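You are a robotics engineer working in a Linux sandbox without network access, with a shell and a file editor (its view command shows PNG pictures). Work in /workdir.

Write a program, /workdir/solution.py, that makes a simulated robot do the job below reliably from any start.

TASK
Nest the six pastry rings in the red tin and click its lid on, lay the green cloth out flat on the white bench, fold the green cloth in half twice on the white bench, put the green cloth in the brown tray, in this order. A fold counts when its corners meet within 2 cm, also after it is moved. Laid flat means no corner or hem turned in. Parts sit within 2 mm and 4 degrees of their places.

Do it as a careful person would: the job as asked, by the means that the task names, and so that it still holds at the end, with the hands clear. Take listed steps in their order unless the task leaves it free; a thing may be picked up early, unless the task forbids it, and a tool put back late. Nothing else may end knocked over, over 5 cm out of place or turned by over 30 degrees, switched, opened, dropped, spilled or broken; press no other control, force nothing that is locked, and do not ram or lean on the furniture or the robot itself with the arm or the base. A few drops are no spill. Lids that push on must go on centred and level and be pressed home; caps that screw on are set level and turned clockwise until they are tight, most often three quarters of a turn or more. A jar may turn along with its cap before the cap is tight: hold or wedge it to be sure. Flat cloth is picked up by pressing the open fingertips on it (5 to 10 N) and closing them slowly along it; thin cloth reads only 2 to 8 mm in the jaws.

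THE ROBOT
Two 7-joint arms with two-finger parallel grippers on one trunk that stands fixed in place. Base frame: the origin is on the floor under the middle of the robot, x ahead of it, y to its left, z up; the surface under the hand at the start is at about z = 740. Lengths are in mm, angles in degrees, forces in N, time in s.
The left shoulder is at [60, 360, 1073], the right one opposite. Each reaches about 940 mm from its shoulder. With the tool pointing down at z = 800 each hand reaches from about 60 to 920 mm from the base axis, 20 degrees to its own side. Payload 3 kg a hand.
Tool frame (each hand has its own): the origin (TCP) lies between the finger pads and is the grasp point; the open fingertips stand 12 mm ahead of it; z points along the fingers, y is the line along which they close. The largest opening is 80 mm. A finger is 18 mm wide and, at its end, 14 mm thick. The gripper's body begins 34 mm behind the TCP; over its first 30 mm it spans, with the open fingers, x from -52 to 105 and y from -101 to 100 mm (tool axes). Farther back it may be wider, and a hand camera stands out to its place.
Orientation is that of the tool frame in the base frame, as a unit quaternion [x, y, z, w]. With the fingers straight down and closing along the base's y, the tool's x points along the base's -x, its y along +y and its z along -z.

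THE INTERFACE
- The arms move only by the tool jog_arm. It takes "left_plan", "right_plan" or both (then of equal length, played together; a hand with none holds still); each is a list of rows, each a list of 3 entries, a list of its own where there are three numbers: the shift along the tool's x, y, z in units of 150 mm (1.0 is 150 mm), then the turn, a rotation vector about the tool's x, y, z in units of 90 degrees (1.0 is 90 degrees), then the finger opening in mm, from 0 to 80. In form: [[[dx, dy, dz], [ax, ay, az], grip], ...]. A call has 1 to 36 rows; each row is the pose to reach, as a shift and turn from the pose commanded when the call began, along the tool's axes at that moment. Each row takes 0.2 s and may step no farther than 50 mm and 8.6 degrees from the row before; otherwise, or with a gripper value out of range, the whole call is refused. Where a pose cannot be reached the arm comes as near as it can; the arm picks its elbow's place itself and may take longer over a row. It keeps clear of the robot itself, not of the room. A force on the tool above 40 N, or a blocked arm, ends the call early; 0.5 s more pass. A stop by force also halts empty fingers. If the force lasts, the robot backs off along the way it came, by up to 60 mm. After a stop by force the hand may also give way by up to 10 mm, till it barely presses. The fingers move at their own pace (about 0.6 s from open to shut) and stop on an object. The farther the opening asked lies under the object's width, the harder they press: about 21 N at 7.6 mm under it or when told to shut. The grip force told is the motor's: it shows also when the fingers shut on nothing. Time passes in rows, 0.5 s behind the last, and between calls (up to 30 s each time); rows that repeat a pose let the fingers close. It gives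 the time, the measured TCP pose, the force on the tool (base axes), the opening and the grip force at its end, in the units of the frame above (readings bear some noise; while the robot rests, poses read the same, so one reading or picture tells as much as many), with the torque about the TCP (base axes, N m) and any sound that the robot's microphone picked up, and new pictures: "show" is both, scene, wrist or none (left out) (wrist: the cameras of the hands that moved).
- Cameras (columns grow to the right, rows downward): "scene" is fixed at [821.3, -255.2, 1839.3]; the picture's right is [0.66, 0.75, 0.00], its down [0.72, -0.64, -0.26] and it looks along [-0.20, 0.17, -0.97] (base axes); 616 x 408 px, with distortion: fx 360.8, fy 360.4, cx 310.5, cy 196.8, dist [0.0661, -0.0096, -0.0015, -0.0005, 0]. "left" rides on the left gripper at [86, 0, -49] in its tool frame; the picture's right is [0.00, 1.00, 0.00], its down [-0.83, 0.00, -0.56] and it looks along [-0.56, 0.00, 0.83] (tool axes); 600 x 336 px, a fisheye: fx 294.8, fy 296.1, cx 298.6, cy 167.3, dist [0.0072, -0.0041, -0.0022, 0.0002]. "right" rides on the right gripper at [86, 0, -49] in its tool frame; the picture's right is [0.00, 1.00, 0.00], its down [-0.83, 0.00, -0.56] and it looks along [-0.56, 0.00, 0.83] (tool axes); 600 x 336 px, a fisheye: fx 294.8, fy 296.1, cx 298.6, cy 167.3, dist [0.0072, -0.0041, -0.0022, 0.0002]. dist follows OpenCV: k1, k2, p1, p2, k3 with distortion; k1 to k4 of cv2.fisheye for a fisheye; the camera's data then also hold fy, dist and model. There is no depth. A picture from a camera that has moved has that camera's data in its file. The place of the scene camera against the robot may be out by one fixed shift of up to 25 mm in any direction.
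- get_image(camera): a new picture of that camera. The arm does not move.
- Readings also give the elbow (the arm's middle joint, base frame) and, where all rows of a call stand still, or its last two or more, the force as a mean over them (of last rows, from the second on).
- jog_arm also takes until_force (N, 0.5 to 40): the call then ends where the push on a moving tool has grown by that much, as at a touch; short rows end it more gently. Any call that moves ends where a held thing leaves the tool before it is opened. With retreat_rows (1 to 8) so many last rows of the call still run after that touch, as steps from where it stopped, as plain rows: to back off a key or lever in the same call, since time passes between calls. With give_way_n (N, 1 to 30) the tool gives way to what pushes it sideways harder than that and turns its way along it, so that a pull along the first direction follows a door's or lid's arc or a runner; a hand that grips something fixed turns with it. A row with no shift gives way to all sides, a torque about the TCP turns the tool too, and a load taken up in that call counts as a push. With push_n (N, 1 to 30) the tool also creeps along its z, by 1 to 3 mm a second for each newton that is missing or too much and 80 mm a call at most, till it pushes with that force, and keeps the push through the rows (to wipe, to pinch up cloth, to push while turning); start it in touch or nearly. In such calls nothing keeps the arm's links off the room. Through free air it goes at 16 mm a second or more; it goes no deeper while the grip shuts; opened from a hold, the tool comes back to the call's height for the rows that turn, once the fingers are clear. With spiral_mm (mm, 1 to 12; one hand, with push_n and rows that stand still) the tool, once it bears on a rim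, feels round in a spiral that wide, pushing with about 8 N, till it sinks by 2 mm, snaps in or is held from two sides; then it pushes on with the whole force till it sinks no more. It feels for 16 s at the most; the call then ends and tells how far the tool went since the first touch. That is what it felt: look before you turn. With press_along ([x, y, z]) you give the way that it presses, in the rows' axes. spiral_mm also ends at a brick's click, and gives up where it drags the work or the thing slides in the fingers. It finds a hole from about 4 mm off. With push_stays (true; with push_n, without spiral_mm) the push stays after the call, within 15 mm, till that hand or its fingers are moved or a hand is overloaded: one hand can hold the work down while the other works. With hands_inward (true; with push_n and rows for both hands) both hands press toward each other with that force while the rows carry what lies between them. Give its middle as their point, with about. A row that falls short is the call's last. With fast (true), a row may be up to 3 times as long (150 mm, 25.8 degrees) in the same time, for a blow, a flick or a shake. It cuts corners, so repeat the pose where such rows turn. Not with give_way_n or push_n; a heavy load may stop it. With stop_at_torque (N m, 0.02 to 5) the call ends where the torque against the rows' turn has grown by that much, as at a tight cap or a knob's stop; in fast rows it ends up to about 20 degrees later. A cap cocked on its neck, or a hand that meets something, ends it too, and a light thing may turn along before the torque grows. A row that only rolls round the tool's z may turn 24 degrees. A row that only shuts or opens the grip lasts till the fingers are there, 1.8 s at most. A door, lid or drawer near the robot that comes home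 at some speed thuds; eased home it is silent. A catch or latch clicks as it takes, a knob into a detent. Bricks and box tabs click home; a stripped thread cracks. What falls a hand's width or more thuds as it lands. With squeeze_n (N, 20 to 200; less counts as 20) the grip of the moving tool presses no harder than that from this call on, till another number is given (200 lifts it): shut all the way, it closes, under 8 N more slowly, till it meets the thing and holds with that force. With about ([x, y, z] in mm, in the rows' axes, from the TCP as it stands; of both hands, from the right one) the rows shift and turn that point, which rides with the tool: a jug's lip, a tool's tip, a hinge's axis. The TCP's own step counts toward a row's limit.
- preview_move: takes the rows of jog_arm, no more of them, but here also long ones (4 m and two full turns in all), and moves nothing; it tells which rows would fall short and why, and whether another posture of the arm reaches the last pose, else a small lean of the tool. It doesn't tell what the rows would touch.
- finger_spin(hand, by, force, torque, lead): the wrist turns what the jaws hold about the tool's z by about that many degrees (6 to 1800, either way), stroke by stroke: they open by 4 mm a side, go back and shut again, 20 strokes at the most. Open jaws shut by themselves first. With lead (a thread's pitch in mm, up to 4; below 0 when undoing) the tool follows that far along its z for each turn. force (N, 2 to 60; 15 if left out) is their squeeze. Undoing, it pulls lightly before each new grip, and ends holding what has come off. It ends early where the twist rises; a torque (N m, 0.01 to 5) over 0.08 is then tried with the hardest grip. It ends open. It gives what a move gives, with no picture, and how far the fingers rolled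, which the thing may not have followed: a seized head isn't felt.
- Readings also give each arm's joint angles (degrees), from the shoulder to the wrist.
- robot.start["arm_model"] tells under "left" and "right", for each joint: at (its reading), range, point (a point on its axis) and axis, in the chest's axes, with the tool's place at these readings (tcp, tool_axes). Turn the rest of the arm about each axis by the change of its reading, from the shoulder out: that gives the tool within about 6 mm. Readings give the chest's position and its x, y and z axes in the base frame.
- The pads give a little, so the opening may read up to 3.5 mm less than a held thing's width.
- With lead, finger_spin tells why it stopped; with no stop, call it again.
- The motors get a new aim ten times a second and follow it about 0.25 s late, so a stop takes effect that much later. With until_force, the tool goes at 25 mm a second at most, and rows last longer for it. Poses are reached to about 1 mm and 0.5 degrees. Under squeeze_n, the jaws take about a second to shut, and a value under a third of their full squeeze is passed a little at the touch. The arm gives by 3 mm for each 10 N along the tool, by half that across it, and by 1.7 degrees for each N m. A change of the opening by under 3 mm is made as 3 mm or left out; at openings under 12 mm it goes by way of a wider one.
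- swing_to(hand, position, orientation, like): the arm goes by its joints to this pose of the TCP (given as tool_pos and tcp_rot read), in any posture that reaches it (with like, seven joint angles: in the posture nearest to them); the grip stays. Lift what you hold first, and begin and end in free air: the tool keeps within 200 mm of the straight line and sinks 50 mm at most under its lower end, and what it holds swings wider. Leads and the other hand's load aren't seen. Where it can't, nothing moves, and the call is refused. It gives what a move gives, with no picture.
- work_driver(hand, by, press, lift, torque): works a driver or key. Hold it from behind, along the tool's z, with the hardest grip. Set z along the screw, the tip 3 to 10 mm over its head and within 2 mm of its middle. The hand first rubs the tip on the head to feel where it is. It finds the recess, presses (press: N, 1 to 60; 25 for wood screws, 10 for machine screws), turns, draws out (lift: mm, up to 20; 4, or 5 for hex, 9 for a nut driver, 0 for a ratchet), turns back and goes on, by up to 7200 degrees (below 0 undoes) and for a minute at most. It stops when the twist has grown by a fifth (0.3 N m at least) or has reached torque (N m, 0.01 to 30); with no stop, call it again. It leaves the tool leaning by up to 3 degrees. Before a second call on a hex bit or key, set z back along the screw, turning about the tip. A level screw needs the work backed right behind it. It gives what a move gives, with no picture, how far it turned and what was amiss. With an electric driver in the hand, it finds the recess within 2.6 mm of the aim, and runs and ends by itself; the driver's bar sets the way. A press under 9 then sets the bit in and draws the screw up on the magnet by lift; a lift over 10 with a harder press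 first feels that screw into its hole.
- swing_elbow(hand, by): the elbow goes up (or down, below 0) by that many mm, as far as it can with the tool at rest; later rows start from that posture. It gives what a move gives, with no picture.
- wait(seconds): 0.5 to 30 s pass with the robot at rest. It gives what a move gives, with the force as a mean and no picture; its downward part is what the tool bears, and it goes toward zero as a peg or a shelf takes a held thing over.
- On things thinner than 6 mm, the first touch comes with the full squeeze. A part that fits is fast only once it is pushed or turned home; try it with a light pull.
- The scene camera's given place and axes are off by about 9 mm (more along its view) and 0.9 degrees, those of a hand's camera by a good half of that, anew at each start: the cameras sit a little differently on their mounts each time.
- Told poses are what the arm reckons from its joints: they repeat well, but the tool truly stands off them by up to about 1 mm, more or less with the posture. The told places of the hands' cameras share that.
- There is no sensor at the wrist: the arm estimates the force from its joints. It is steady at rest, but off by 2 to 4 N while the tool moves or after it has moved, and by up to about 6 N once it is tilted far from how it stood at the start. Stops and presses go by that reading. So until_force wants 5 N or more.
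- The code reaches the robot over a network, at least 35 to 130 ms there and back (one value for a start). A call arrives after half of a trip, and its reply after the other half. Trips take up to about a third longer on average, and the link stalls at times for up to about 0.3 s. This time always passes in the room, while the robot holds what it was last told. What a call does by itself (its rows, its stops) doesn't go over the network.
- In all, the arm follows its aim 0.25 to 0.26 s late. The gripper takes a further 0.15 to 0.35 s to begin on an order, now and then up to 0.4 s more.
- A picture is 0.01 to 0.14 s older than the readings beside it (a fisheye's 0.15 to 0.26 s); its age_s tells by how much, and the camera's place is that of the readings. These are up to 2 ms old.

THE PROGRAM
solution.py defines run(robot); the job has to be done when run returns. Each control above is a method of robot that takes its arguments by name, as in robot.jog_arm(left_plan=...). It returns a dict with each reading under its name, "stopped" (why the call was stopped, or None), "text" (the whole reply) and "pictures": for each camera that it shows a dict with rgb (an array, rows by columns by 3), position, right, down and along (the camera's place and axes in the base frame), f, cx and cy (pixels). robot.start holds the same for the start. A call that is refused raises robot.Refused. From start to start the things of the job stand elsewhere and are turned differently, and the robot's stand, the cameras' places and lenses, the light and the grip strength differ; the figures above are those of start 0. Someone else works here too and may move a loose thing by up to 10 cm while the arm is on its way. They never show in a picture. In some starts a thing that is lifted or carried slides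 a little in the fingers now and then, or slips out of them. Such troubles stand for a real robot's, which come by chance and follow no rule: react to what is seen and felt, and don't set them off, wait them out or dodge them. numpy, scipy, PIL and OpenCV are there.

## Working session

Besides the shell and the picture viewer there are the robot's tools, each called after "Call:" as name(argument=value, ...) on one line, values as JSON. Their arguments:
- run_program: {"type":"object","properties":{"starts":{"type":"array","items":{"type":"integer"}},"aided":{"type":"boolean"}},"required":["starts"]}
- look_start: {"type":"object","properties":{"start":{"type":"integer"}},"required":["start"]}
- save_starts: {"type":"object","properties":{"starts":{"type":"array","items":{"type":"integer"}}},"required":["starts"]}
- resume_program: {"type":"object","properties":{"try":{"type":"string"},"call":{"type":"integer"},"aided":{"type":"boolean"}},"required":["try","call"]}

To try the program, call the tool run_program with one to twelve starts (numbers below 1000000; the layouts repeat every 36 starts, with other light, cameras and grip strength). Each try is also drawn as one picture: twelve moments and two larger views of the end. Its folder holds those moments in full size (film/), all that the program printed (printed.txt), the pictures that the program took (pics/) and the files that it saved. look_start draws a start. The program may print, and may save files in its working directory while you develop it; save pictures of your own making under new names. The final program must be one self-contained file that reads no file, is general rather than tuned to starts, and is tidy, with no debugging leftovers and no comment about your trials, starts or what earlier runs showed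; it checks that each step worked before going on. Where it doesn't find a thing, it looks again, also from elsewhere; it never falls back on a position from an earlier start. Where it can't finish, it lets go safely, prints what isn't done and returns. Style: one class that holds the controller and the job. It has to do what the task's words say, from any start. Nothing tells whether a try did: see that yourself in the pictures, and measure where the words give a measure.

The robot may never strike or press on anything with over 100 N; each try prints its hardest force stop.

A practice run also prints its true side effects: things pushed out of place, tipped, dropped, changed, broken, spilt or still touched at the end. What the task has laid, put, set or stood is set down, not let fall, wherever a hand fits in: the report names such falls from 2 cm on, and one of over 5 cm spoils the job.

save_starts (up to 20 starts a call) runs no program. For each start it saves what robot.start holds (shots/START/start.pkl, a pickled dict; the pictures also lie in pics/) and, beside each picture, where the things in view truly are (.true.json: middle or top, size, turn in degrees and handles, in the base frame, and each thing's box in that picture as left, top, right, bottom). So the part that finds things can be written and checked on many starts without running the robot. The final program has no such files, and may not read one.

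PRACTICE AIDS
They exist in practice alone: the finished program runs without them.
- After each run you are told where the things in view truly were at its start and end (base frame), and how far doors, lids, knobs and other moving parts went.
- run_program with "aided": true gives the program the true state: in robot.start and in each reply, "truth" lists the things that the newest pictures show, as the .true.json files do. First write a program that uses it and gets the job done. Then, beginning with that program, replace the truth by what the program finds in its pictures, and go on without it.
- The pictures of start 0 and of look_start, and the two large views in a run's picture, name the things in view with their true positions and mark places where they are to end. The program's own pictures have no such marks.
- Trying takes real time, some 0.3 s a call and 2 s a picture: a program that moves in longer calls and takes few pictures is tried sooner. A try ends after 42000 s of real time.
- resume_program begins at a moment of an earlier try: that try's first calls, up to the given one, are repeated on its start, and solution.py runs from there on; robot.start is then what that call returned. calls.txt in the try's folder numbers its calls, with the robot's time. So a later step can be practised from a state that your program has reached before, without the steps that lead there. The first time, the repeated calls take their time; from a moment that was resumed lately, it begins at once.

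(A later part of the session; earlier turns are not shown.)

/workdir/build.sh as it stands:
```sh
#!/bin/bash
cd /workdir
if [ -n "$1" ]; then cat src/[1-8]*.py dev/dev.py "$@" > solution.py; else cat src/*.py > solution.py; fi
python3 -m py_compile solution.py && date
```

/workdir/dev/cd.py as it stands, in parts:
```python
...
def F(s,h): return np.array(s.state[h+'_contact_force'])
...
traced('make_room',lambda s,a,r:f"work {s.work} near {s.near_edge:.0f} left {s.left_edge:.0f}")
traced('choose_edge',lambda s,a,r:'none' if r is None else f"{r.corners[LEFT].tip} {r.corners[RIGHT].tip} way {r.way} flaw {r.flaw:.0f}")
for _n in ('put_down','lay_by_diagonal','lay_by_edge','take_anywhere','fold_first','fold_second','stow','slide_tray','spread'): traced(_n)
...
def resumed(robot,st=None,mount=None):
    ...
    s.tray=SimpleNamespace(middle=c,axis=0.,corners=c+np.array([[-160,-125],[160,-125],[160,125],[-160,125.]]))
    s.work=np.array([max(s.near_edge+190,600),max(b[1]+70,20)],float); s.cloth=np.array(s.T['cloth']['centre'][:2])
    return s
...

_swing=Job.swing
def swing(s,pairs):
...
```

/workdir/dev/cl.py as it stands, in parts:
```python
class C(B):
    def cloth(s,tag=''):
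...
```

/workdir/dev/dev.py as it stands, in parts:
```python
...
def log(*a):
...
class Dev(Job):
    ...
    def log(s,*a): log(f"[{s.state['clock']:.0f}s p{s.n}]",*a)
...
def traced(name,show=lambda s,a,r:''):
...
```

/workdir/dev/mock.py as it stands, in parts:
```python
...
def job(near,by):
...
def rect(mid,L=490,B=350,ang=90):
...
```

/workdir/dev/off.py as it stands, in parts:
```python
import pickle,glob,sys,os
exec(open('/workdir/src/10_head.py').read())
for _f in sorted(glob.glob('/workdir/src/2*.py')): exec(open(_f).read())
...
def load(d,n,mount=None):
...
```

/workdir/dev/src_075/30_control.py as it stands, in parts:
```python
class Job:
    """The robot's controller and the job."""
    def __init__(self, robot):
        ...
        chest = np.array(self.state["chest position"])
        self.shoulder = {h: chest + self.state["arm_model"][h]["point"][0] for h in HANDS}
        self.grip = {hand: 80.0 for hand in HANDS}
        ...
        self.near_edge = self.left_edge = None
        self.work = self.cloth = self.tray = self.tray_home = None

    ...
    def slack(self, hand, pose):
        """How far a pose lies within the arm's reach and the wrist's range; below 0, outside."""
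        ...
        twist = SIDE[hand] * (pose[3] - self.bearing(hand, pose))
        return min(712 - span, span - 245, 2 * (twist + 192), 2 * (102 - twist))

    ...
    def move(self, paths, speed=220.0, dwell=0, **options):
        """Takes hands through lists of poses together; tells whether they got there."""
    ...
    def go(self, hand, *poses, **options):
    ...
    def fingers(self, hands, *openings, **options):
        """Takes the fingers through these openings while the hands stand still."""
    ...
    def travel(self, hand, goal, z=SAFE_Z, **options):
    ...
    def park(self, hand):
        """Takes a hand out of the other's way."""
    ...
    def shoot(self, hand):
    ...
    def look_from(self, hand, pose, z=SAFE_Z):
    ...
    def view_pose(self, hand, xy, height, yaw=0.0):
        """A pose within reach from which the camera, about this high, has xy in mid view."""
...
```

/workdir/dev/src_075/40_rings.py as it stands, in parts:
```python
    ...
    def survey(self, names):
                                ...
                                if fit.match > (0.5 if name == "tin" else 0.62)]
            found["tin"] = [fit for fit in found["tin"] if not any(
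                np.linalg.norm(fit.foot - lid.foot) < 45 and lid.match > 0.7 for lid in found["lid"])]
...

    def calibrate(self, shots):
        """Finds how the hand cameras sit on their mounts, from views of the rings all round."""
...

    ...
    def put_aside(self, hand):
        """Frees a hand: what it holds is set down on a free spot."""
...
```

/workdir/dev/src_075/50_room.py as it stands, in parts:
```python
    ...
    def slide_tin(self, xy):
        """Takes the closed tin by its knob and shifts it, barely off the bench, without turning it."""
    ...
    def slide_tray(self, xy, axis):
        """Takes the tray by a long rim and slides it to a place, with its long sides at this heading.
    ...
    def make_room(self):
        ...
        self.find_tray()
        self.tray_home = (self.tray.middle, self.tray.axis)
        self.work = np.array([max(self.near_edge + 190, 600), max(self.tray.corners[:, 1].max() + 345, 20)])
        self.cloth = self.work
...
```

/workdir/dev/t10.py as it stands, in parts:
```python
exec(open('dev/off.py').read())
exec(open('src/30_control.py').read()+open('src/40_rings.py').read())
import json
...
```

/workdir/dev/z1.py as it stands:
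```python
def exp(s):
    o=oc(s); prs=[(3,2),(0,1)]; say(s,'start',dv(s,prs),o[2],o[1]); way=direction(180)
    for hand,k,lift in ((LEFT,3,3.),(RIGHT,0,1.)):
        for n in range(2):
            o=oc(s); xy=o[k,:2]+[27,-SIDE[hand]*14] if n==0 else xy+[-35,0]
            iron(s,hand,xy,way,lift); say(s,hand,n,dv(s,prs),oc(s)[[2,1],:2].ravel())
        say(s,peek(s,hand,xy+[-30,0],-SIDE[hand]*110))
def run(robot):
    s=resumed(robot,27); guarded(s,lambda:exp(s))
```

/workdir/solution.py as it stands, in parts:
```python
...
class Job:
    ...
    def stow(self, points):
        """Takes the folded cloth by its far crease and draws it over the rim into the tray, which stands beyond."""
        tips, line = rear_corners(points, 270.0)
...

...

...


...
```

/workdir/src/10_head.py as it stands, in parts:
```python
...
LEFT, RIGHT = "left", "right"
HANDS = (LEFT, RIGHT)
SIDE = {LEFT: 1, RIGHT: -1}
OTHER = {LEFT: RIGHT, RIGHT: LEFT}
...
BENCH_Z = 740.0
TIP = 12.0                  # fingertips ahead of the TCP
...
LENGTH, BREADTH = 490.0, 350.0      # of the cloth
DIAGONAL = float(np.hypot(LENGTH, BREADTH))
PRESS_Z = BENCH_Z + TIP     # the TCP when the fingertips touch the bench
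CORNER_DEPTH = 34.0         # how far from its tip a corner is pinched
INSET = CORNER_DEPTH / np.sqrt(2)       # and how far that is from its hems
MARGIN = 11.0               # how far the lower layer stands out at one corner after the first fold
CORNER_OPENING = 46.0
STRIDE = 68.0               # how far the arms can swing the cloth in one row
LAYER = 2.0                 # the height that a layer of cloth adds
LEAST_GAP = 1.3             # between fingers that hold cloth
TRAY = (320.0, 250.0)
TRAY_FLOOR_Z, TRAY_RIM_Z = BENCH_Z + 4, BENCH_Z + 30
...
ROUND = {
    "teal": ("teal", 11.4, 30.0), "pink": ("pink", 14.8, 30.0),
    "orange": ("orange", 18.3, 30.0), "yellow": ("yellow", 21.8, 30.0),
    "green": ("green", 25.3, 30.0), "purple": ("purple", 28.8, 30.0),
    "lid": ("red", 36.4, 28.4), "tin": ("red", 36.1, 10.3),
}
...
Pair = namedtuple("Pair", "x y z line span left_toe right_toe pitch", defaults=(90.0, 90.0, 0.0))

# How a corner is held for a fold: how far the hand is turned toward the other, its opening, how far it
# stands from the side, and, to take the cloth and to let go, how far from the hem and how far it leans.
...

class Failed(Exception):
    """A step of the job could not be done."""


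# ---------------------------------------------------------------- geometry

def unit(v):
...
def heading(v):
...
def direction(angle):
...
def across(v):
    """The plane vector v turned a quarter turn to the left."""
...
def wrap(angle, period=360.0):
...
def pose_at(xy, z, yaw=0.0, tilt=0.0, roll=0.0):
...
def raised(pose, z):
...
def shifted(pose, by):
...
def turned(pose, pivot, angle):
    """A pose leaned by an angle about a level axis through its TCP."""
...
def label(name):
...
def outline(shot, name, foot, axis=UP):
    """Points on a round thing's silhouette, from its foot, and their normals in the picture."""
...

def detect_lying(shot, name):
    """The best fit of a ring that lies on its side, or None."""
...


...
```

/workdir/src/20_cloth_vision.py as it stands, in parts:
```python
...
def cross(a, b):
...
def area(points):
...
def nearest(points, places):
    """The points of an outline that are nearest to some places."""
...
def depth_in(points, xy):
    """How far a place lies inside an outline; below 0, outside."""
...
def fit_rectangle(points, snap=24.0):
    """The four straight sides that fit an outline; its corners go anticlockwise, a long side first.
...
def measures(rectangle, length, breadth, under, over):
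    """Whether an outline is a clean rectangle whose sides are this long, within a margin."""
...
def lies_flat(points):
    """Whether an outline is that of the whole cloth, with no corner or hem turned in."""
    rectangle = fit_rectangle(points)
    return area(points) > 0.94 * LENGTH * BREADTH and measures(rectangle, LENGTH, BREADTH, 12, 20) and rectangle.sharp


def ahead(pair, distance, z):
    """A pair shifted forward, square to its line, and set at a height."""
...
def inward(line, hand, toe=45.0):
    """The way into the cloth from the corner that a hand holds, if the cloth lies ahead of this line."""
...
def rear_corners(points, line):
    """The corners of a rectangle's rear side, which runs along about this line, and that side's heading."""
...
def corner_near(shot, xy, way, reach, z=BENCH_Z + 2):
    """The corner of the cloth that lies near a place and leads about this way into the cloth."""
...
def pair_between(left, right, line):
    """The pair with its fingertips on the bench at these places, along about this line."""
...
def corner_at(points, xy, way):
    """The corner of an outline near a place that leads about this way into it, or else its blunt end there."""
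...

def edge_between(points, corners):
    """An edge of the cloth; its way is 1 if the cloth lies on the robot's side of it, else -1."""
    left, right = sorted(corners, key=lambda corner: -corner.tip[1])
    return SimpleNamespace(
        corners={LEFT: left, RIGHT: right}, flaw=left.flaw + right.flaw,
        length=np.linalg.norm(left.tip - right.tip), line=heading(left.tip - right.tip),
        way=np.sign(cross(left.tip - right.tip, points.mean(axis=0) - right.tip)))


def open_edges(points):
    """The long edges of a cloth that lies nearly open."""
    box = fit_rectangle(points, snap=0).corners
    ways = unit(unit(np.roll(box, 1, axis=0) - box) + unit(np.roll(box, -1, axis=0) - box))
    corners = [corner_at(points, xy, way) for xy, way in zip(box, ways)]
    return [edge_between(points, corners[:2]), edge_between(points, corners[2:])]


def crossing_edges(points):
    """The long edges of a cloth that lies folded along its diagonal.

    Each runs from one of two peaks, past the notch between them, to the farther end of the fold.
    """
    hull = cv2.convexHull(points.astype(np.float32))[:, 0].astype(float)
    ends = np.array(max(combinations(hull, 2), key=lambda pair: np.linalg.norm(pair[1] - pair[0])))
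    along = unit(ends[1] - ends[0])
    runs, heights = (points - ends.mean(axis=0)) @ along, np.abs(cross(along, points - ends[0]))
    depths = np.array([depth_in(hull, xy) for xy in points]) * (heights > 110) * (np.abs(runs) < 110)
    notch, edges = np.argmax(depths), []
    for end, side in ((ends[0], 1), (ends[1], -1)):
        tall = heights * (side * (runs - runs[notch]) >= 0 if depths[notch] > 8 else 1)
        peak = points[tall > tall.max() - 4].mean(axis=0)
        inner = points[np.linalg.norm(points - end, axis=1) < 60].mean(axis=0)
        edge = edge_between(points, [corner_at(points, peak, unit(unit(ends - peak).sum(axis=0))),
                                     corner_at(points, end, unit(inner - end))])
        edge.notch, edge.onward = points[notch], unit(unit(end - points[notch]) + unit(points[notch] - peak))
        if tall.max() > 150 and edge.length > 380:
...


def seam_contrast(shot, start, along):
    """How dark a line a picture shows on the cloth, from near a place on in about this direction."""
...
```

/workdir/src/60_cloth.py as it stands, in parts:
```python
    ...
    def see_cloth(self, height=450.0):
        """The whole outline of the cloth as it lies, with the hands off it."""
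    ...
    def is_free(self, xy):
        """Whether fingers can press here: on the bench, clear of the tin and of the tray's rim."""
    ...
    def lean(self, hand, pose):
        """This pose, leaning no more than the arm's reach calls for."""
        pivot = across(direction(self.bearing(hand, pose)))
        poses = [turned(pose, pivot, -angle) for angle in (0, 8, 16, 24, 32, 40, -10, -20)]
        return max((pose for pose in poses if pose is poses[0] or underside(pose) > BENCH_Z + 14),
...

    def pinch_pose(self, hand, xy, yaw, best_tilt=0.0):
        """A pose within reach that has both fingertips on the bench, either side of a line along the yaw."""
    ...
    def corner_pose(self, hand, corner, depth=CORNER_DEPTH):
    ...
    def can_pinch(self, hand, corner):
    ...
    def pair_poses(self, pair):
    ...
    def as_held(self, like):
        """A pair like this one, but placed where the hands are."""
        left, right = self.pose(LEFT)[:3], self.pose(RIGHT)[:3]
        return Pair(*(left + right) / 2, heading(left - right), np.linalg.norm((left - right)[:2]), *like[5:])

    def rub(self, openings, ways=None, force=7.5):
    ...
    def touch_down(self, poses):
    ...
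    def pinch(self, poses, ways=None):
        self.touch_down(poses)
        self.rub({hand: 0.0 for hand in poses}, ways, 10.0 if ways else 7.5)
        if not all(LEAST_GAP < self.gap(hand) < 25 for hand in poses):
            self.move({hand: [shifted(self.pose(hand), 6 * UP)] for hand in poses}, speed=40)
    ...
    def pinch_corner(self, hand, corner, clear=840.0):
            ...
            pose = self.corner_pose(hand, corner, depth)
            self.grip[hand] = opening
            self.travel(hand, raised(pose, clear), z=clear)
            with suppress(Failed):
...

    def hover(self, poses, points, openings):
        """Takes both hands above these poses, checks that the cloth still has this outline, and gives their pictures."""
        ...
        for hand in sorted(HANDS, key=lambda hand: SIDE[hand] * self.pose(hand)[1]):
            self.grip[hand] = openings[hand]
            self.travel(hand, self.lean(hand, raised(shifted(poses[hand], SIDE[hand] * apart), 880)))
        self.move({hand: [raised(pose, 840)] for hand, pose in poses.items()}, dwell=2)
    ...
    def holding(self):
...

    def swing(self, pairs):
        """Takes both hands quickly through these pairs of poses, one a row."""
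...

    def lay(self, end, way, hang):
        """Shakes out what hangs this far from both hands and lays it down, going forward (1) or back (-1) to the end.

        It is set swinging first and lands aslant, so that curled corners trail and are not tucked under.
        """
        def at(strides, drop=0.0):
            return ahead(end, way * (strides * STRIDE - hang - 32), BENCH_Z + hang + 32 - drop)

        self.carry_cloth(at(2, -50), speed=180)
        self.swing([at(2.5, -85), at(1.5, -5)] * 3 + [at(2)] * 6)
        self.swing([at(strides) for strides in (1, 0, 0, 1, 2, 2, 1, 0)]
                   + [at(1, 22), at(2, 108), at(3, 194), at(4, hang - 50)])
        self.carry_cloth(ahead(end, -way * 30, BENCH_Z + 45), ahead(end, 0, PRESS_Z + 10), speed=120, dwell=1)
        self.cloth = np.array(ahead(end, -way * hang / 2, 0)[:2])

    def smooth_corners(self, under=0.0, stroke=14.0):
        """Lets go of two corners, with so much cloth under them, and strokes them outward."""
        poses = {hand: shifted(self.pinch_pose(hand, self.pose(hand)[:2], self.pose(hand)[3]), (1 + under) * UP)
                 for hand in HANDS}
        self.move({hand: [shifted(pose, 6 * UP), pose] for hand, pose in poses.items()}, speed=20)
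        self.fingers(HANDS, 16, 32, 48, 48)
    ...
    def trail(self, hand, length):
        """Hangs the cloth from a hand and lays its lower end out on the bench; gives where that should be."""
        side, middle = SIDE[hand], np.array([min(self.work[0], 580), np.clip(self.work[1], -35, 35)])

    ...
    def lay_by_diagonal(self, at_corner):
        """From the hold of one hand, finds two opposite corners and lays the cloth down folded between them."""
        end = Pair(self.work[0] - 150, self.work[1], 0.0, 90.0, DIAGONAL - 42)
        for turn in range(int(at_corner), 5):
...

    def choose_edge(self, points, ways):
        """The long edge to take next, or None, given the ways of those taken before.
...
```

View /workdir/view/a.png

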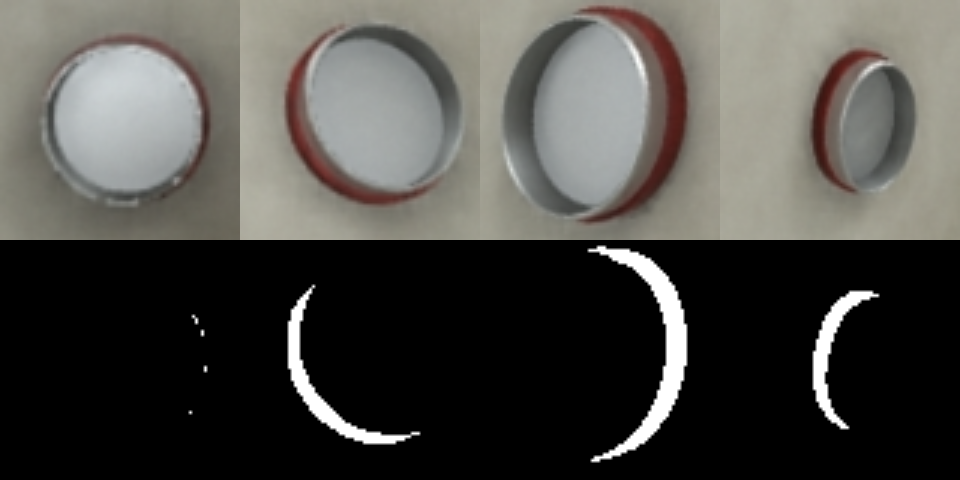

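```bash
cd /workdir && cp -r src dev/src_090 && cat dev/z1.py dev/z3.py | grep -n page; python3 - <<'E'
import re
def sub(f,a,b):
    s=open(f).read(); assert s.count(a)==1,(f,a,s.count(a)); open(f,'w').write(s.replace(a,b))
def cut(f,a,b,new):
    s=open(f).read(); i=s.index(a); j=s.index(b,i) if b else len(s); open(f,'w').write(s[:i]+new+s[j:])
H='src/10_head.py'
sub(H,'''MARGIN = 11.0               # how far the lower layer stands out at one corner after the first fold
''','')
sub(H,'''STRIDE = 68.0               # how far the arms can swing the cloth in one row
''','''RUN_UP = 95.0               # how far the hands go while the end of a hanging cloth lands
''')
cut(H,'# How a corner is held for a fold','class Failed','\n')
s=open(H).read().replace('\n\n\n\nclass Failed','\n\n\nclass Failed'); open(H,'w').write(s)

R='src/40_rings.py'
cut(R,'''            found["tin"] = [fit for fit in found["tin"] if not any(''','    def calibrate','''            best = {name: best_supported(found[name]) for name in ROUND}
            if best["lid"] is not None:         # the lid's wall looks like the tin's band
                best["tin"] = best_supported(
                    [fit for fit in found["tin"] if np.linalg.norm(fit.foot - best["lid"].foot) > 45])
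            if all(best[name] is not None for name in names) and len(shots) >= 2:
                break
        for name in names:
            if best[name] is None:
                raise Failed(f"the {label(name)} is not found")
            self.places[name] = best[name].foot
        return shots

''')
sub(H,'''def detect_lying(shot, name):''','''def best_supported(fits):
    """Of fits from several pictures, the one that most agree with; None if there are none."""
    return max(fits, default=None, key=lambda fit: fit.match + sum(
        other.match * other.count for other in fits if np.linalg.norm(other.foot - fit.foot) < 20))


def detect_lying(shot, name):''')

V='src/20_cloth_vision.py'
cut(V,'def edge_between','def crossing_edges','''def edge_between(points, corners):
    """An edge of the cloth with a corner for each hand; its way is -1 if the cloth lies ahead of its line, else 1."""
    def way(left, right):
        return np.sign(cross(left.tip - right.tip, points.mean(axis=0) - right.tip))

    left, right = sorted(corners, key=lambda corner: -corner.tip[1])
    if abs(heading(left.tip - right.tip) - 90) > 62 and way(left, right) > 0:
        left, right = right, left
    return SimpleNamespace(
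        corners={LEFT: left, RIGHT: right}, flaw=left.flaw + right.flaw, middle=(left.tip + right.tip) / 2,
        length=np.linalg.norm(left.tip - right.tip), line=90 + wrap(heading(left.tip - right.tip) - 90),
        way=way(left, right), short=False)


def open_edges(points):
    """The four edges of a cloth that lies nearly open."""
    box = fit_rectangle(points, snap=0).corners
    ways = unit(unit(np.roll(box, 1, axis=0) - box) + unit(np.roll(box, -1, axis=0) - box))
    corners = [corner_at(points, xy, way) for xy, way in zip(box, ways)]
    edges = [edge_between(points, (corners[i - 1], corners[i])) for i in range(4)]
    edges[0].short = edges[2].short = True
    return edges


def turned_corners(points):
    """Of a cloth that lies open otherwise, the corners that are turned in: where each belongs, and its fold."""
    rectangle = fit_rectangle(points)
    if area(points) < 0.86 * LENGTH * BREADTH or rectangle.lengths.min() < LENGTH - 45:
        return []
    return [SimpleNamespace(tip=tip, way=unit(tip - fold), size=np.linalg.norm(tip - fold))
            for tip, fold in zip(rectangle.corners, nearest(points, rectangle.corners))
            if np.linalg.norm(tip - fold) > 13 and depth_in(points, tip) < 0]


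''')
sub(V,'''    return area(points) > 0.94 * LENGTH * BREADTH and measures(rectangle, LENGTH, BREADTH, 12, 20) and rectangle.sharp
''','''    return area(points) > 0.95 * LENGTH * BREADTH and measures(rectangle, LENGTH, BREADTH, 11, 20) and rectangle.sharp


def lies_folded(points, folds):
    """Whether an outline is that of the cloth folded in half once or twice."""
    length, breadth = (BREADTH + 5, LENGTH / 2 - 12) if folds == 1 else (LENGTH / 2 - 9, BREADTH / 2 - 4)
    return measures(fit_rectangle(points, snap=0), length, breadth, 19, 19)
''')

C='src/60_cloth.py'
sub(C,"(0, 8, 16, 24, 32, 40, -10, -20)]","(0, 8, 16, 24, 32, 40, 50, 60, -10, -20)]")
sub(C,'''        self.rub({hand: 0.0 for hand in poses}, ways, 10.0 if ways else 7.5)
''','''        bare = [hand for hand in poses if self.pose(hand)[2] < PRESS_Z + 0.9]
        if bare and len(poses) == 1:        # both fingers stand beside the cloth, and would jam on the bench
            self.go(bare[0], raised(self.pose(bare[0]), PRESS_Z + 1.5), dwell=1)
            self.fingers(bare, *np.linspace(self.grip[bare[0]], 0, 7), 0, 0)
        else:
            self.rub({hand: 0.0 for hand in poses}, ways, 10.0 if ways else 7.5)
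''')
sub(C,"def hover(self, poses, points, openings):","def hover(self, poses, points, opening):")
sub(C,"            self.grip[hand] = openings[hand]\n            self.travel(hand, self.lean(hand, raised(shifted","            self.grip[hand] = opening\n            self.travel(hand, self.lean(hand, raised(shifted")
cut(C,'    def swing(self, pairs)','    def smooth_corners','''    def lay(self, end, way, hang):
        """Lays down what hangs this far from both hands, which go forward (1) or back (-1) to the end."""
        def before(distance, height):
            return ahead(end, -way * distance, BENCH_Z + height)

        self.carry_cloth(before(hang + RUN_UP, hang + 45), speed=180, dwell=4, stops=True)
        self.carry_cloth(before(hang + RUN_UP - 30, hang + RUN_UP / 4 - 13), before(hang - 55, hang - 42),
                         before(30, 45), before(0, TIP + 10), speed=120, dwell=1)
        self.cloth = np.array(before(hang / 2, 0)[:2])

    def iron(self, poses, way):
        """Unrolls a flap: at each pose one finger pins the cloth while the other, a little raised, strokes this way."""
        poses = {hand: turned(pose, across(way), -1.5) for hand, pose in poses.items()}
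        self.grip.update(dict.fromkeys(poses, 0.0))
        self.move({hand: [raised(pose, PRESS_Z + 48)] for hand, pose in poses.items()}, speed=150, dwell=2)
        self.touch_down(poses)
        self.rub(dict.fromkeys(poses, 80.0), dict.fromkeys(poses, -way), 10.0)
        self.lift_hands(poses, 40)

''')
sub(C,"end = Pair(self.work[0] - 150, self.work[1], 0.0, 90.0, DIAGONAL - 42)","end = Pair(self.work[0] - 150, self.work[1] + 40, 0.0, 90.0, DIAGONAL - 37)")
sub(C,"np.clip(self.work[1], -35, 35)","np.clip(self.work[1] + 40, -35, 35)")
cut(C,'    def choose_edge',None,'''    def can_take(self, edge):
        """Whether both hands can pinch an edge, and then lay the cloth by it."""
        askew = abs(wrap(edge.line - (0 if edge.short else 90), 180))
        return askew < (35 if edge.short else 58) and all(self.can_pinch(hand, edge.corners[hand]) for hand in HANDS)

    def upper_edge(self, points):
        """Of a cloth folded along its diagonal, the long edge whose hem is seen to run on over the other layer."""
        edges = crossing_edges(points)
        if not edges:
            return None
        spot = edges[0].notch + 30 * np.mean([edge.onward for edge in edges], axis=0)
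        hand = RIGHT if spot[1] < 60 else LEFT
        self.park(OTHER[hand])
        shots = [self.look_from(hand, self.view_pose(hand, spot, 170, yaw)) for yaw in (0, -SIDE[hand] * 165)]
        seams = [sum(seam_contrast(shot, edge.notch + 10 * edge.onward, edge.onward) for shot in shots)
                 for edge in edges]
        edge = edges[np.argmax(seams)]
        return edge if (len(edges) > 1 or seams[0] > 0.06) and self.can_take(edge) else None

    def choose_edge(self, points, held):
        """The edge to take next, or None, and whether to turn the cloth over by it.

        Corners straighten while they hang free, so the edge with the best ones is taken, but not
        over and over; `held` tells where the hands let go each time.  A corner that stays turned
        in lies under the cloth, and can be opened once that is turned over.
        """
        share = area(points) / (LENGTH * BREADTH)
        if share < 0.64:
            return (self.upper_edge(points) if share > 0.38 and len(held) < 2 else None), False
        edges = [edge for edge in open_edges(points) if self.can_take(edge)]
        tucks = [corner.tip for corner in turned_corners(points) if held and np.linalg.norm(corner.tip - held[-1]) > 330]
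        if tucks or len(held) == 4:
            return min((edge for edge in edges if not edge.short), default=None, key=lambda edge: edge.flaw + sum(
                100 * (np.linalg.norm(tip - edge.middle) < 330) for tip in tucks)), True
        return min(edges, default=None, key=lambda edge: edge.flaw + 10 * edge.short + sum(
            weight * (np.linalg.norm(xy - edge.middle) < 130) for weight, xy in zip((14, 30), held[::-1]))), False

    def lay_by_edge(self, edge, points, over):
        """Hangs the cloth from the corners of an edge and lays it out, the same side up or turned over."""
        self.hover({hand: self.corner_pose(hand, edge.corners[hand]) for hand in HANDS}, points, CORNER_OPENING)
        for hand in sorted(HANDS, key=lambda hand: edge.corners[hand].flaw):
            self.pinch_corner(hand, edge.corners[hand])
        self.lift_hands(HANDS, 90)
        length, breadth, line = (BREADTH, LENGTH, 0.0) if edge.short else (LENGTH, BREADTH, 90.0)
        hang, toe, way = breadth - 42, 90 + 45 * edge.way, -edge.way if over else edge.way
        middle = Pair(*self.work, BENCH_Z + hang + 80, line, length - 58, toe, toe)
        if edge.short:
            middle = middle._replace(x=middle.x - 15, y=50.0)
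        self.carry_cloth(self.as_held(middle)._replace(z=BENCH_Z + 250, line=edge.line), stops=True)
        span = self.stretch(ahead(middle, -way * 50, middle.z))
        end = ahead(middle._replace(span=span), way * (breadth / 2 - (55 if over else INSET)), 0.0)
        self.lay(end, way, hang)
        if over:
            self.fingers(HANDS, 15, 30, 40, 40)
            self.lift_hands(HANDS)
        else:
            self.smooth_corners()
        return np.array(end[:2])

    def open_corner(self, corner):
        """Irons a corner outward, which opens it if it lies turned in on top."""
        hand = RIGHT if corner.tip[1] < self.cloth[1] else LEFT
        self.park(OTHER[hand])
        for inside in (2 * corner.size + 30, max(2 * corner.size - 12, 42)):
            xy = corner.tip - inside * corner.way
            pose = max((self.pinch_pose(hand, xy, heading(corner.way) + turn) for turn in (90, -90)), key=lambda pose: (
                min(self.slack(hand, shifted(pose, 40 * corner.way)), 10), -abs(pose[3] - self.pose(hand)[3])))
            if self.slack(hand, shifted(pose, 40 * corner.way)) > 0 and self.is_free(xy + 40 * corner.way):
                self.travel(hand, raised(pose, PRESS_Z + 48), z=PRESS_Z + 48)
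                self.iron({hand: pose}, corner.way)

    def spread(self):
        """Works on the cloth until it lies flat, its long sides along the bench; gives its outline."""
        held, ironed, mishaps = [], False, 0
        for _ in range(40):
            try:
                at_corner = len(self.holding()) == 1
                if not at_corner:
                    points = self.see_cloth()
                    if lies_flat(points) and self.can_fold(points):
                        return points
                    if turned_corners(points) and not ironed:
                        ironed = True
                        for corner in turned_corners(points):
                            self.open_corner(corner)
                        continue
                    edge, over = self.choose_edge(points, held) if len(held) < 8 else (None, False)
                    if edge is not None:
                        held, ironed = held + [self.lay_by_edge(edge, points, over)], False
                        continue
                    self.take_anywhere(points, mishaps)
                held, ironed = [], False
                self.lay_by_diagonal(at_corner)
            except Failed:
                mishaps += 1
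                if len(self.holding()) != 1 or mishaps % 3 == 0:
                    self.put_down()
        raise Failed("the cloth does not come to lie flat")
''')
M='src/50_room.py'
sub(M,"max(self.tray.corners[:, 1].max() + 345, 20)])","max(self.tray.corners[:, 1].max() + 305, 0)])")
sub(M,"        self.tray_home = (self.tray.middle, self.tray.axis)\n","        self.tray_home, self.tin_home = (self.tray.middle, self.tray.axis), self.places[\"tin\"][:2]\n")
sub('src/30_control.py',"self.tray = self.tray_home = None","self.tray = self.tray_home = self.tin_home = None")
E
cat > src/70_fold.py <<'E'

    # ------------------------------------------------------------ folding and stowing the cloth

    def end_poses(self, tips, line):
        """Poses on the bench at the corners of an end of the cloth, which lies ahead of this line."""
        return {hand: self.pinch_pose(hand, tips[hand] + CORNER_DEPTH * inward(line, hand), heading(inward(line, hand)))
                for hand in HANDS}

    def hem_poses(self, tips, line, forward, inside):
        """Poses on the bench that close square to a hem, so far ahead of it and so far inside its ends."""
        return {hand: pose_at(tips[hand] + forward * direction(line - 90) + inside * inward(line, hand, 90),
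                              PRESS_Z, line - 90 - SIDE[hand] * 90, -8) for hand in HANDS}

    def can_fold(self, points):
        """Whether the flat cloth lies so that both hands can take its left end."""
        tips, line = rear_corners(points, 0.0)
        return np.linalg.norm(tips[LEFT] - tips[RIGHT]) < BREADTH + 40 and all(
            self.slack(hand, pose) > 0 and self.is_free(pose[:2]) for hand, pose in self.end_poses(tips, line).items())

    def take_end(self, points):
        """Pinches the left end of the flat cloth at both corners and lifts it a little; gives the hands' span."""
        tips, line = rear_corners(points, 0.0)
        shots = self.hover(self.end_poses(tips, line), points, CORNER_OPENING)
        tips = {hand: corner_near(shots[hand], tips[hand], inward(line, hand), 25).tip for hand in HANDS}
        line = pair_between(tips[LEFT], tips[RIGHT], line).line
        self.pinch(self.end_poses(tips, line))
        grasp = self.as_held(Pair(0, 0, 0, line, 0, 45.0, 45.0))
        self.carry_cloth(ahead(grasp._replace(span=grasp.span - 5), 15, PRESS_Z + 60), speed=100)
        return grasp.span - 5

    def fold_first(self, points):
        """Hangs the flat cloth from its left end, lays the other end down and brings the held one over it.

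        The held corners stay the same side up throughout, so that they come to lie flat.  The upper
        layer is set a little toward the robot, as it will take the shorter way round the second fold.
        """
        hem = Pair(max(self.near_edge + 168, 590), 155.0, 0.0, 0.0, self.take_end(points))
        hang, half = LENGTH - 42, LENGTH / 2
        self.carry_cloth(ahead(hem, -75, BENCH_Z + hang + 45), speed=170, dwell=5)
        self.carry_cloth(ahead(hem, -75, BENCH_Z + hang + 23), ahead(hem, 90, BENCH_Z + hang - 44),
                         ahead(hem, half + 20, BENCH_Z + hang - half + 30), speed=120, dwell=3)
        tips = {hand: ahead(hem, -35, 0)[:2] - BREADTH / 2 * inward(hem.line, hand, 90) for hand in HANDS}

        def seen(hand, reach):
            return corner_near(self.shoot(hand), tips[hand], inward(hem.line, hand), reach, BENCH_Z + 3).tip

        def approach(*steps, **options):
            line = pair_between(tips[LEFT], tips[RIGHT], hem.line).line
            forward = direction(line - 90)
            poses = self.end_poses({hand: tips[hand] + 3 * forward - 7 * direction(line) for hand in HANDS}, line)
            apart = (poses[LEFT] - poses[RIGHT])[:2]
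            excess = max(0.0, np.linalg.norm(apart) - hem.span - 1) * unit(apart)
            paths = {hand: [shifted(pose, np.r_[distance * forward - SIDE[hand] * excess / 2, height, -SIDE[hand] * toe])
                            for distance, height, toe in steps] for hand, pose in poses.items()}
            self.check_hold(HANDS, self.move({hand: [self.lean(hand, pose) if pose[2] > 810 else pose for pose in path]
                                              for hand, path in paths.items()}, **options))

        error, run = seen(RIGHT, 80) - tips[RIGHT], half - INSET - 5
        tips = {hand: tips[hand] + error for hand in HANDS}
        approach((run, run + 5, 45), (run / 2, run / 2 + 12, 22), (15, 38, 0), speed=100, dwell=3)
        tips = {hand: seen(hand, 70) for hand in HANDS}
        approach((2, 26, 0), (0, 13, 0), speed=50, dwell=1)
        approach((0, 10, 0), dwell=1)
        self.cloth = np.array(ahead(hem, half / 2 - 35, 0)[:2])
        self.smooth_corners(LAYER, 8)

    def seen_ends(self, shots, tips, line, way, reach):
        """The corners of the folded cloth's near (1) or far (-1) side; the right one, on the first crease, stands higher."""
        found = {}
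        for hand, height in ((LEFT, 3), (RIGHT, 8)):
            with suppress(Failed):
                found[hand] = corner_near(shots[hand], tips[hand], inward(line, hand, 90 - 45 * way), reach,
                                          BENCH_Z + height).tip
        if not found:
            raise Failed("the corners of the cloth are not where they should be")
        shift = np.mean([found[hand] - tips[hand] for hand in found], axis=0)
        return {hand: found.get(hand, tips[hand] + shift) for hand in HANDS}

    def far_side(self, points):
        """The far corners of the folded cloth, and the heading of the line between them."""
        tips, line = rear_corners(points, 270.0)
        return {hand: tips[OTHER[hand]] for hand in HANDS}, line - 180

    def fold_second(self, points):
        """Turns the far half of the halved cloth over onto the near half, like a page, and irons its hem open."""
        (far, line), base = self.far_side(points), rear_corners(points, 90.0)[0]
        line = heading(sum(far[hand] - base[hand] for hand in HANDS)) + 90
        back = direction(line + 90)
        shots = self.hover(self.hem_poses(far, line, -48, 18), points, 64.0)
        taking = self.hem_poses(self.seen_ends(shots, far, line, -1, 25), line, -48, 18)
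        self.pinch(taking, dict.fromkeys(HANDS, back))
        start = {hand: self.pose(hand)[:2] for hand in HANDS}
        for steps in (((0.15, 34), (0.5, 72), (0.8, 44)), ((0.97, 24),), ((1.0, 20),)):
            ends = self.hem_poses(base, line, 72, 16)
            self.check_hold(HANDS, self.move(
                {hand: [pose_at(start[hand] + share * (end[:2] - start[hand]), PRESS_Z + height, *end[3:])
                        for share, height in steps] for hand, end in ends.items()}, speed=80, dwell=3))
            if steps[-1][0] < 1:
                base = self.seen_ends({hand: self.shoot(hand) for hand in HANDS}, base, line, 1, 45)
        self.fingers(HANDS, 15, 30, 40, 40)
        self.lift_hands(HANDS, 50)
        for inside in (130, 85):
            self.iron(self.hem_poses(base, line, inside, 26), back)
        self.cloth = sum(base.values()) / 2 - BREADTH / 4 * back

    def fold_cloth(self):
        """Spreads the cloth and folds it twice, anew if a fold turns out badly; gives its outline."""
        folds = 0
        for _ in range(16):
            try:
                points = self.see_cloth() if folds else self.spread()
                if folds and not lies_folded(points, folds):
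                    folds = 0
                elif folds == 2:
                    return points
                else:
                    (self.fold_second if folds else self.fold_first)(points)
                    folds += 1
            except Failed:
                self.put_down()
        raise Failed("the folds do not come out even")

    def stow(self, points):
        """Takes the folded cloth by its far crease and draws it over the rim into the tray, which stands beyond."""
        (tips, line), opening, inside = self.far_side(points), 36.0, 25.0

        def at_crease():
            crease = pair_between(tips[LEFT], tips[RIGHT], line)
            return crease._replace(span=crease.span - 70, pitch=11.0)

        shots = self.hover(self.pair_poses(ahead(at_crease(), opening / 2 - inside, 0)._replace(pitch=0)), points, opening)
        tips = self.seen_ends(shots, tips, line, -1, 25)
        self.pinch(self.pair_poses(ahead(at_crease(), opening / 2 - inside - 2, 0)),
                   dict.fromkeys(HANDS, -direction(line - 90)))
        grasp = ahead(at_crease(), -inside, 0)._replace(pitch=0)
        self.carry_cloth(ahead(grasp, 8, TRAY_RIM_Z + 35), speed=60)
        end = ahead(Pair(*self.tray.middle, 0.0, self.tray.axis, grasp.span), BREADTH / 4 - inside - 8, 0)
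        self.carry_cloth(ahead(end, -120, TRAY_RIM_Z + 35), ahead(end, -50, TRAY_RIM_Z + 20),
                         ahead(end, 0, TRAY_RIM_Z + 8), speed=70, dwell=2)
        self.fingers(HANDS, 14, 26, 26)
        self.move({hand: [shifted(self.pose(hand), np.r_[12 * direction(end.line - 90), 8])] for hand in HANDS}, speed=40)
        self.lift_hands(HANDS)
        self.cloth = self.tray.middle

    def cloth_to_tray(self):
        """Folds the cloth, fetches the tray and puts the cloth in it."""
        points = self.fold_cloth()
        far = np.sort(points[:, 0])[-40:].mean()
        self.slide_tray(np.array([far + TRAY[1] / 2 + 22, fit_rectangle(points).middle[1] - 15]), 90.0)
        self.stow(self.see_cloth())
E
cat > src/80_job.py <<'E'

    # ------------------------------------------------------------ the job

    def let_go(self):
        """Sets down whatever the hands hold."""
        for hand in HANDS:
            self.put_aside(hand)
        if self.work is not None:
            self.put_down()

    def do(self):
        """Does the job, puts the tray and the tin back, and prints what is not done."""
        steps = (("nesting the rings and closing the tin", self.fill_tin),
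                 ("making room for the cloth", self.make_room),
                 ("folding the cloth and putting it in the tray", self.cloth_to_tray),
                 ("putting the tray back", lambda: self.slide_tray(*self.tray_home)),
                 ("putting the tin back", lambda: self.slide_tin(self.tin_home)))
        for name, step in steps:
            try:
                step()
            except Failed as failure:
                print(f"Not done: {name}, because {failure}.")
                with suppress(Failed):
                    self.let_go()
                if self.tray_home is None:
                    print("Not done: folding the cloth and putting it in the tray.")
                    break
        for hand in HANDS:
            with suppress(Failed):
                self.park(hand)
E
cat > src/90_run.py <<'E'


def run(robot):
    Job(robot).do()
E
./build.sh; python3 -m pyflakes solution.py 2>/dev/null | head; cat dev/mock.py | head -40
```

```text
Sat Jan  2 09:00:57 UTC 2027
# crude dry run of the cloth motions: perfect arm, no pictures
import sys,types,numpy as np,pickle
src=open('/workdir/solution.py').read(); import os; os.chdir('/tmp'); exec(src)
class R:
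    class Refused(Exception): pass
    def __init__(s): s.start=pickle.load(open('/workdir/shots/10/start.pkl','rb')); s.st=dict(s.start); s.short=0
    def jog_arm(s,fast=False,**k):
        st=dict(s.st); n=0
        for h in HANDS:
            rows=k.get(h+'_plan')
            if not rows: continue
            n=len(rows); assert 1<=n<=36,n
            a=np.array([[0]*6]+[[*r[0],*r[1]] for r in rows],float); d=np.diff(a,axis=0); m=3 if fast else 1
            assert np.linalg.norm(d[:,:3],axis=1).max()*150<=50*m+.01,('long row',np.linalg.norm(d[:,:3],axis=1).max()*150)
            rr=Rotation.from_rotvec(a[:,3:]*90,degrees=True); assert np.degrees((rr[:-1].inv()*rr[1:]).magnitude()).max()<=8.6*m,('turn',np.degrees((rr[:-1].inv()*rr[1:]).magnitude()))
            A=Rotation.from_quat(st[h+'_tcp_rot']); p0=np.array(st[h+'_tool_pos']); y0=Dev.me.pose(h)[3]
            for i in range(1,n+1):
                p=p0+A.apply(a[i,:3]*150); B=A*rr[i]; e=Rotation.from_matrix(B.as_matrix()@DOWN).as_euler('ZYX',degrees=True); y0+=wrap(e[0]-y0)
                sl=Dev.me.slack(h,np.r_[p,y0,e[1:]])
                if sl<0: s.short=min(s.short,sl); print('   short',h,p.round(),round(y0),e[1:].round(),round(sl))
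            st[h+'_tool_pos']=p.tolist(); st[h+'_tcp_rot']=B.as_quat().tolist(); st[h+'_finger_gap']=max(rows[-1][2],2.4)
            q=list(st[h+'_joint angles']); q[6]=SIDE[h]*(y0-Dev.me.bearing(h,p)); st[h+'_joint angles']=q
        st['clock']+=n*.2+.6; st['stopped']=None; st['text']=''; s.st=st; return st
def job(near,by):
    s=Dev(R()); s.near_edge=near; s.left_edge=by+610; s.places={'tin':np.array([730,by+530,740.])}
    c=np.array([near+200,by-400.]); s.tray=SimpleNamespace(middle=c,axis=0.,corners=c+np.array([[-160,-125],[160,-125],[160,125],[-160,125.]]))
    s.work=s.cloth=np.array([max(near+190,600),max(by+70,20)],float); s.shoot=lambda h:None; s.scene=lambda:None; globals()['has_moved']=lambda *a:False
    return s
def rect(mid,L=490,B=350,ang=90):
    m=np.zeros(MAP_SHAPE,np.uint8); a,b=direction(ang),direction(ang+90)
    cv2.fillPoly(m,[to_cells(np.array([mid+i*a*L/2+j*b*B/2 for i,j in((1,1),(-1,1),(-1,-1),(1,-1))])).round().astype(np.int32)],1); return border(m)
```

```bash
cd /workdir && python3 - <<'E'
s=open('dev/cd.py').read()
i=s.index("traced('choose_edge'"); j=s.index('\n',i)
s=s[:i]+"traced('choose_edge',lambda s,a,r:'none' if r[0] is None else f\"{r[0].corners[LEFT].tip} {r[0].corners[RIGHT].tip} way {r[0].way} flaw {r[0].flaw:.0f} {'SHORT' if r[0].short else ''} {'OVER' if r[1] else ''}\")\ntraced('open_corner',lambda s,a,r:f'{a[0].tip} {a[0].size:.0f}')"+s[j:]
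s=s[:s.index("_swing=Job.swing")]
s=s.replace("max(b[1]+70,20)],float)","max(b[1]+30,0)],float); s.tin_home=np.array([s.near_edge+200,b[1]+250.])")
s+='''_td=Job.touch_down
def touch_down(s,poses):
    _td(s,poses); s.log('touch',*[f"{h} z {s.pose(h)[2]:.1f} Fz {F(s,h)[2]:.0f}" for h in poses])
Job.touch_down=touch_down
'''
open('dev/cd.py','w').write(s)
s=open('dev/mock.py').read().replace("max(by+70,20)","max(by+30,0)").replace("if sl<0:","if sl<-2:").replace("print('   short',h,p.round(),round(y0),e[1:].round(),round(sl))","s.bad.append((round(sl),h,p.round().tolist(),round(y0),e[1:].round().tolist()))").replace("s.short=0","s.short=0; s.bad=[]")
open('dev/mock.py','w').write(s)
E
./build.sh dev/cd.py && cat > /tmp/m1.py <<'E'
exec(open('/workdir/dev/mock.py').read())
corner_near=lambda shot,xy,way,reach,z=0: SimpleNamespace(tip=np.array(xy,float))
def rep(s,name,f):
    t=s.state['clock']; s.robot.bad=[]
    try: f()
    except Failed as e: name+=' FAILED '+str(e)
    print('  ',name,f"{s.state['clock']-t:.0f}s",len(s.robot.bad),min(s.robot.bad) if s.robot.bad else '')
    for h in HANDS: s.grip[h]=80.; s.park(h)
for near,by in ((220,-110),(270,40),(370,-10),(470,-10)):
    print(near,by); s=job(near,by); pts=rect(s.work)
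    for e in open_edges(pts):
        for over in ((False,) if e.short else (False,True)):
            if s.can_take(e): rep(s,f"edge {e.middle.round()} line {e.line:.0f} way {e.way} over {over}",lambda:s.lay_by_edge(e,pts,over))
            else: print('   cannot',e.middle.round(),[round(s.slack(h,s.corner_pose(h,e.corners[h]))) for h in HANDS])
    for a,b in ((1,1),(1,-1),(-1,1),(-1,-1)):
        c=SimpleNamespace(tip=s.work+[175*a,245*b],way=unit([a,b]),size=30); s.cloth=s.work; rep(s,f'iron {a} {b}',lambda:s.open_corner(c))
    print('   can_fold',s.can_fold(pts),lies_flat(pts)); rep(s,'fold1',lambda:s.fold_first(pts))
    x=max(near+168,590)+18; p=rect(np.array([x,80]),352,232,0); rep(s,f'fold2 {lies_folded(p,1)}',lambda:s.fold_second(p))
    p=rect(np.array([x-176+85,80]),232,170,90); s.tray=SimpleNamespace(middle=np.array([x-6+147,65]),axis=90.); rep(s,f'stow {lies_folded(p,2)}',lambda:s.stow(p))
E
python3 /tmp/m1.py 2>&1 | tail -70
```

```text
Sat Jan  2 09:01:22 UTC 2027
220 -110
   cannot [600. 245.] [84, 3]
   edge [425.  -0.] line 90 way -1.0 over False 43s 0 
   edge [425.  -0.] line 90 way -1.0 over True 40s 0 
   cannot [ 600. -245.] [2, 85]
   edge [775.   0.] line 90 way 1.0 over False 47s 0 
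   edge [775.   0.] line 90 way 1.0 over True 44s 0 
   iron 1 1 28s 0 
   iron 1 -1 28s 0 
   iron -1 1 28s 0 
   iron -1 -1 28s 0 
   can_fold True True
   fold1 43s 0 
   fold2 True 52s 0 
   stow True 25s 0 
270 40
   cannot [600. 317.] [95, -3]
   edge [425.  70.] line 90 way -1.0 over False 43s 0 
   edge [425.  70.] line 90 way -1.0 over True 40s 0 
   edge [ 600. -177.] line 180 way -1.0 over False 92s 100 (-260, 'right', [748.0, -121.0, 848.0], -213, [-0.0, 0.0])
   edge [775.  70.] line 90 way 1.0 over False 47s 0 
   edge [775.  70.] line 90 way 1.0 over True 44s 0 
   iron 1 1 28s 0 
   iron 1 -1 29s 0 
   iron -1 1 28s 0 
   iron -1 -1 28s 0 
   can_fold False True
   fold1 43s 32 (-4, 'right', [449.0, 293.0, 748.0], -45, [0.0, 0.0])
   fold2 True 52s 0 
   stow True 25s 0 
370 -10
   cannot [600. 265.] [88, 1]
   edge [425.  20.] line 90 way -1.0 over False 43s 0 
   edge [425.  20.] line 90 way -1.0 over True 40s 0 
   edge [ 600. -225.] line 180 way -1.0 over False 93s 119 (-253, 'right', [748.0, -169.0, 848.0], -213, [0.0, 0.0])
   edge [775.  20.] line 90 way 1.0 over False 47s 0 
   edge [775.  20.] line 90 way 1.0 over True 44s 0 
   iron 1 1 28s 0 
   iron 1 -1 28s 0 
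   iron -1 1 28s 0 
   iron -1 -1 28s 0 
   can_fold False True
   fold1 43s 0 
   fold2 True 52s 0 
   stow True 25s 0 
470 -10
   edge [660. 265.] line 0 way -1.0 over False 53s 12 (-54, 'left', [791.0, -272.0, 1233.0], -133, [4.0, 60.0])
   edge [485.  20.] line 90 way -1.0 over False 43s 0 
   edge [485.  20.] line 90 way -1.0 over True 40s 0 
   edge [ 660. -225.] line 180 way -1.0 over False 94s 157 (-250, 'right', [808.0, -169.0, 848.0], -213, [0.0, 0.0])
   edge [835.  20.] line 90 way 1.0 over False 47s 0 
   edge [835.  20.] line 90 way 1.0 over True 45s 0 
   iron 1 1 28s 0 
   iron 1 -1 29s 0 
   iron -1 1 28s 0 
   iron -1 -1 28s 0 
   can_fold True True
   fold1 43s 0 
   fold2 True 52s 0 
   stow True 26s 12 (-39, 'right', [864.0, -17.0, 786.0], 92, [-15.0, -8.0])
```

```bash
cd /workdir && python3 - <<'E'
import pickle
m=pickle.load(open('shots/10/start.pkl','rb'))['arm_model']
print(m['left']['range'],m['right']['range'])
def sub(f,a,b):
    s=open(f).read(); assert s.count(a)==1,(f,a,s.count(a)); open(f,'w').write(s.replace(a,b))
def cut(f,a,b,new):
    s=open(f).read(); i=s.index(a); j=s.index(b,i) if b else len(s); open(f,'w').write(s[:i]+new+s[j:])
C='src/60_cloth.py'
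sub(C,'''        return Pair(*(left + right) / 2, heading(left - right), np.linalg.norm((left - right)[:2]), *like[5:])''',
'''        return Pair(*(left + right) / 2, 90 + wrap(heading(left - right) - 90), np.linalg.norm((left - right)[:2]), *like[5:])''')
cut(C,'    def can_take','    def upper_edge','''    def landing(self, edge, over):
        """How the cloth is laid by an edge: where the hands end, which way they go, and how much hangs from them."""
        toe, way = 90 + 45 * edge.way, -edge.way if over else edge.way
        if edge.short:
            return Pair(self.work[0] - 15, 272.0, 0.0, 0.0, BREADTH - 56, toe, toe), way, LENGTH - 42
        middle = Pair(*self.work, 0.0, 90.0, LENGTH - 58, toe, toe)
        return ahead(middle, way * (BREADTH / 2 - (55 if over else INSET)), 0.0), way, BREADTH - 42

    def can_take(self, edge):
        """Whether both hands can pinch an edge, and then lay the cloth by it."""
        end, way, hang = self.landing(edge, False)
        first = self.pair_poses(ahead(end, -way * (hang + RUN_UP - 30), BENCH_Z + hang))
        return abs(wrap(edge.line - end.line, 180)) < (35 if edge.short else 58) and all(
            self.can_pinch(hand, edge.corners[hand]) and self.slack(hand, self.lean(hand, first[hand])) > 0
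            for hand in HANDS)

''')
cut(C,'        length, breadth, line = (BREADTH','        if over:','''        end, way, hang = self.landing(edge, over)
        middle = ahead(end, -way * (hang / 2 + 50), BENCH_Z + hang + 80)
        self.carry_cloth(self.as_held(middle)._replace(x=self.work[0], y=self.work[1], z=BENCH_Z + 280, line=edge.line))
        self.lay(end._replace(span=self.stretch(middle)), way, hang)
''')
F='src/70_fold.py'
sub(F,'''BREADTH / 4 - inside - 8, 0)
''','''BREADTH / 4 - inside - 8, 0)
        end = end._replace(x=min(end.x, 835.0))
''')
sub(F,".middle[1] - 15]), 90.0)",".middle[1] - 22]), 90.0)")
sub('src/30_control.py',"2 * (102 - twist)","2 * (110 - twist)")
E
./build.sh dev/cd.py; python3 /tmp/m1.py 2>&1 | grep -v ' 0 $'
```

```text
[[-164.0, 164.0], [-99.0, 99.0], [-164.0, 164.0], [6.0, 174.0], [-164.0, 164.0], [-33.0, 179.0], [-209.0, 119.0]] [[-164.0, 164.0], [-99.0, 99.0], [-164.0, 164.0], [6.0, 174.0], [-164.0, 164.0], [-33.0, 179.0], [-209.0, 119.0]]
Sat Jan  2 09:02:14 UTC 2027
220 -110
   edge [600. 245.] line 0 way -1.0 over False 51s 5 (-11, 'left', [732.0, -271.0, 1233.0], -134, [2.0, 60.0])
   edge [ 600. -245.] line 180 way -1.0 over False 58s 5 (-11, 'left', [732.0, -271.0, 1233.0], -134, [2.0, 60.0])
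   can_fold True True
270 40
   edge [600. 317.] line 0 way -1.0 over False 52s 5 (-11, 'left', [732.0, -271.0, 1233.0], -134, [2.0, 60.0])
   edge [ 600. -177.] line 180 way -1.0 over False 58s 5 (-11, 'left', [732.0, -271.0, 1233.0], -134, [2.0, 60.0])
   can_fold True True
370 -10
   edge [600. 265.] line 0 way -1.0 over False 51s 5 (-11, 'left', [732.0, -271.0, 1233.0], -134, [2.0, 60.0])
   edge [ 600. -225.] line 180 way -1.0 over False 58s 5 (-11, 'left', [732.0, -271.0, 1233.0], -134, [2.0, 60.0])
   can_fold True True
470 -10
   cannot [660. 265.] [30, 25]
   cannot [ 660. -225.] [27, 23]
   can_fold True True
   stow True 25s 10 (-24, 'right', [847.0, -17.0, 786.0], 92, [-15.0, -8.0])
```

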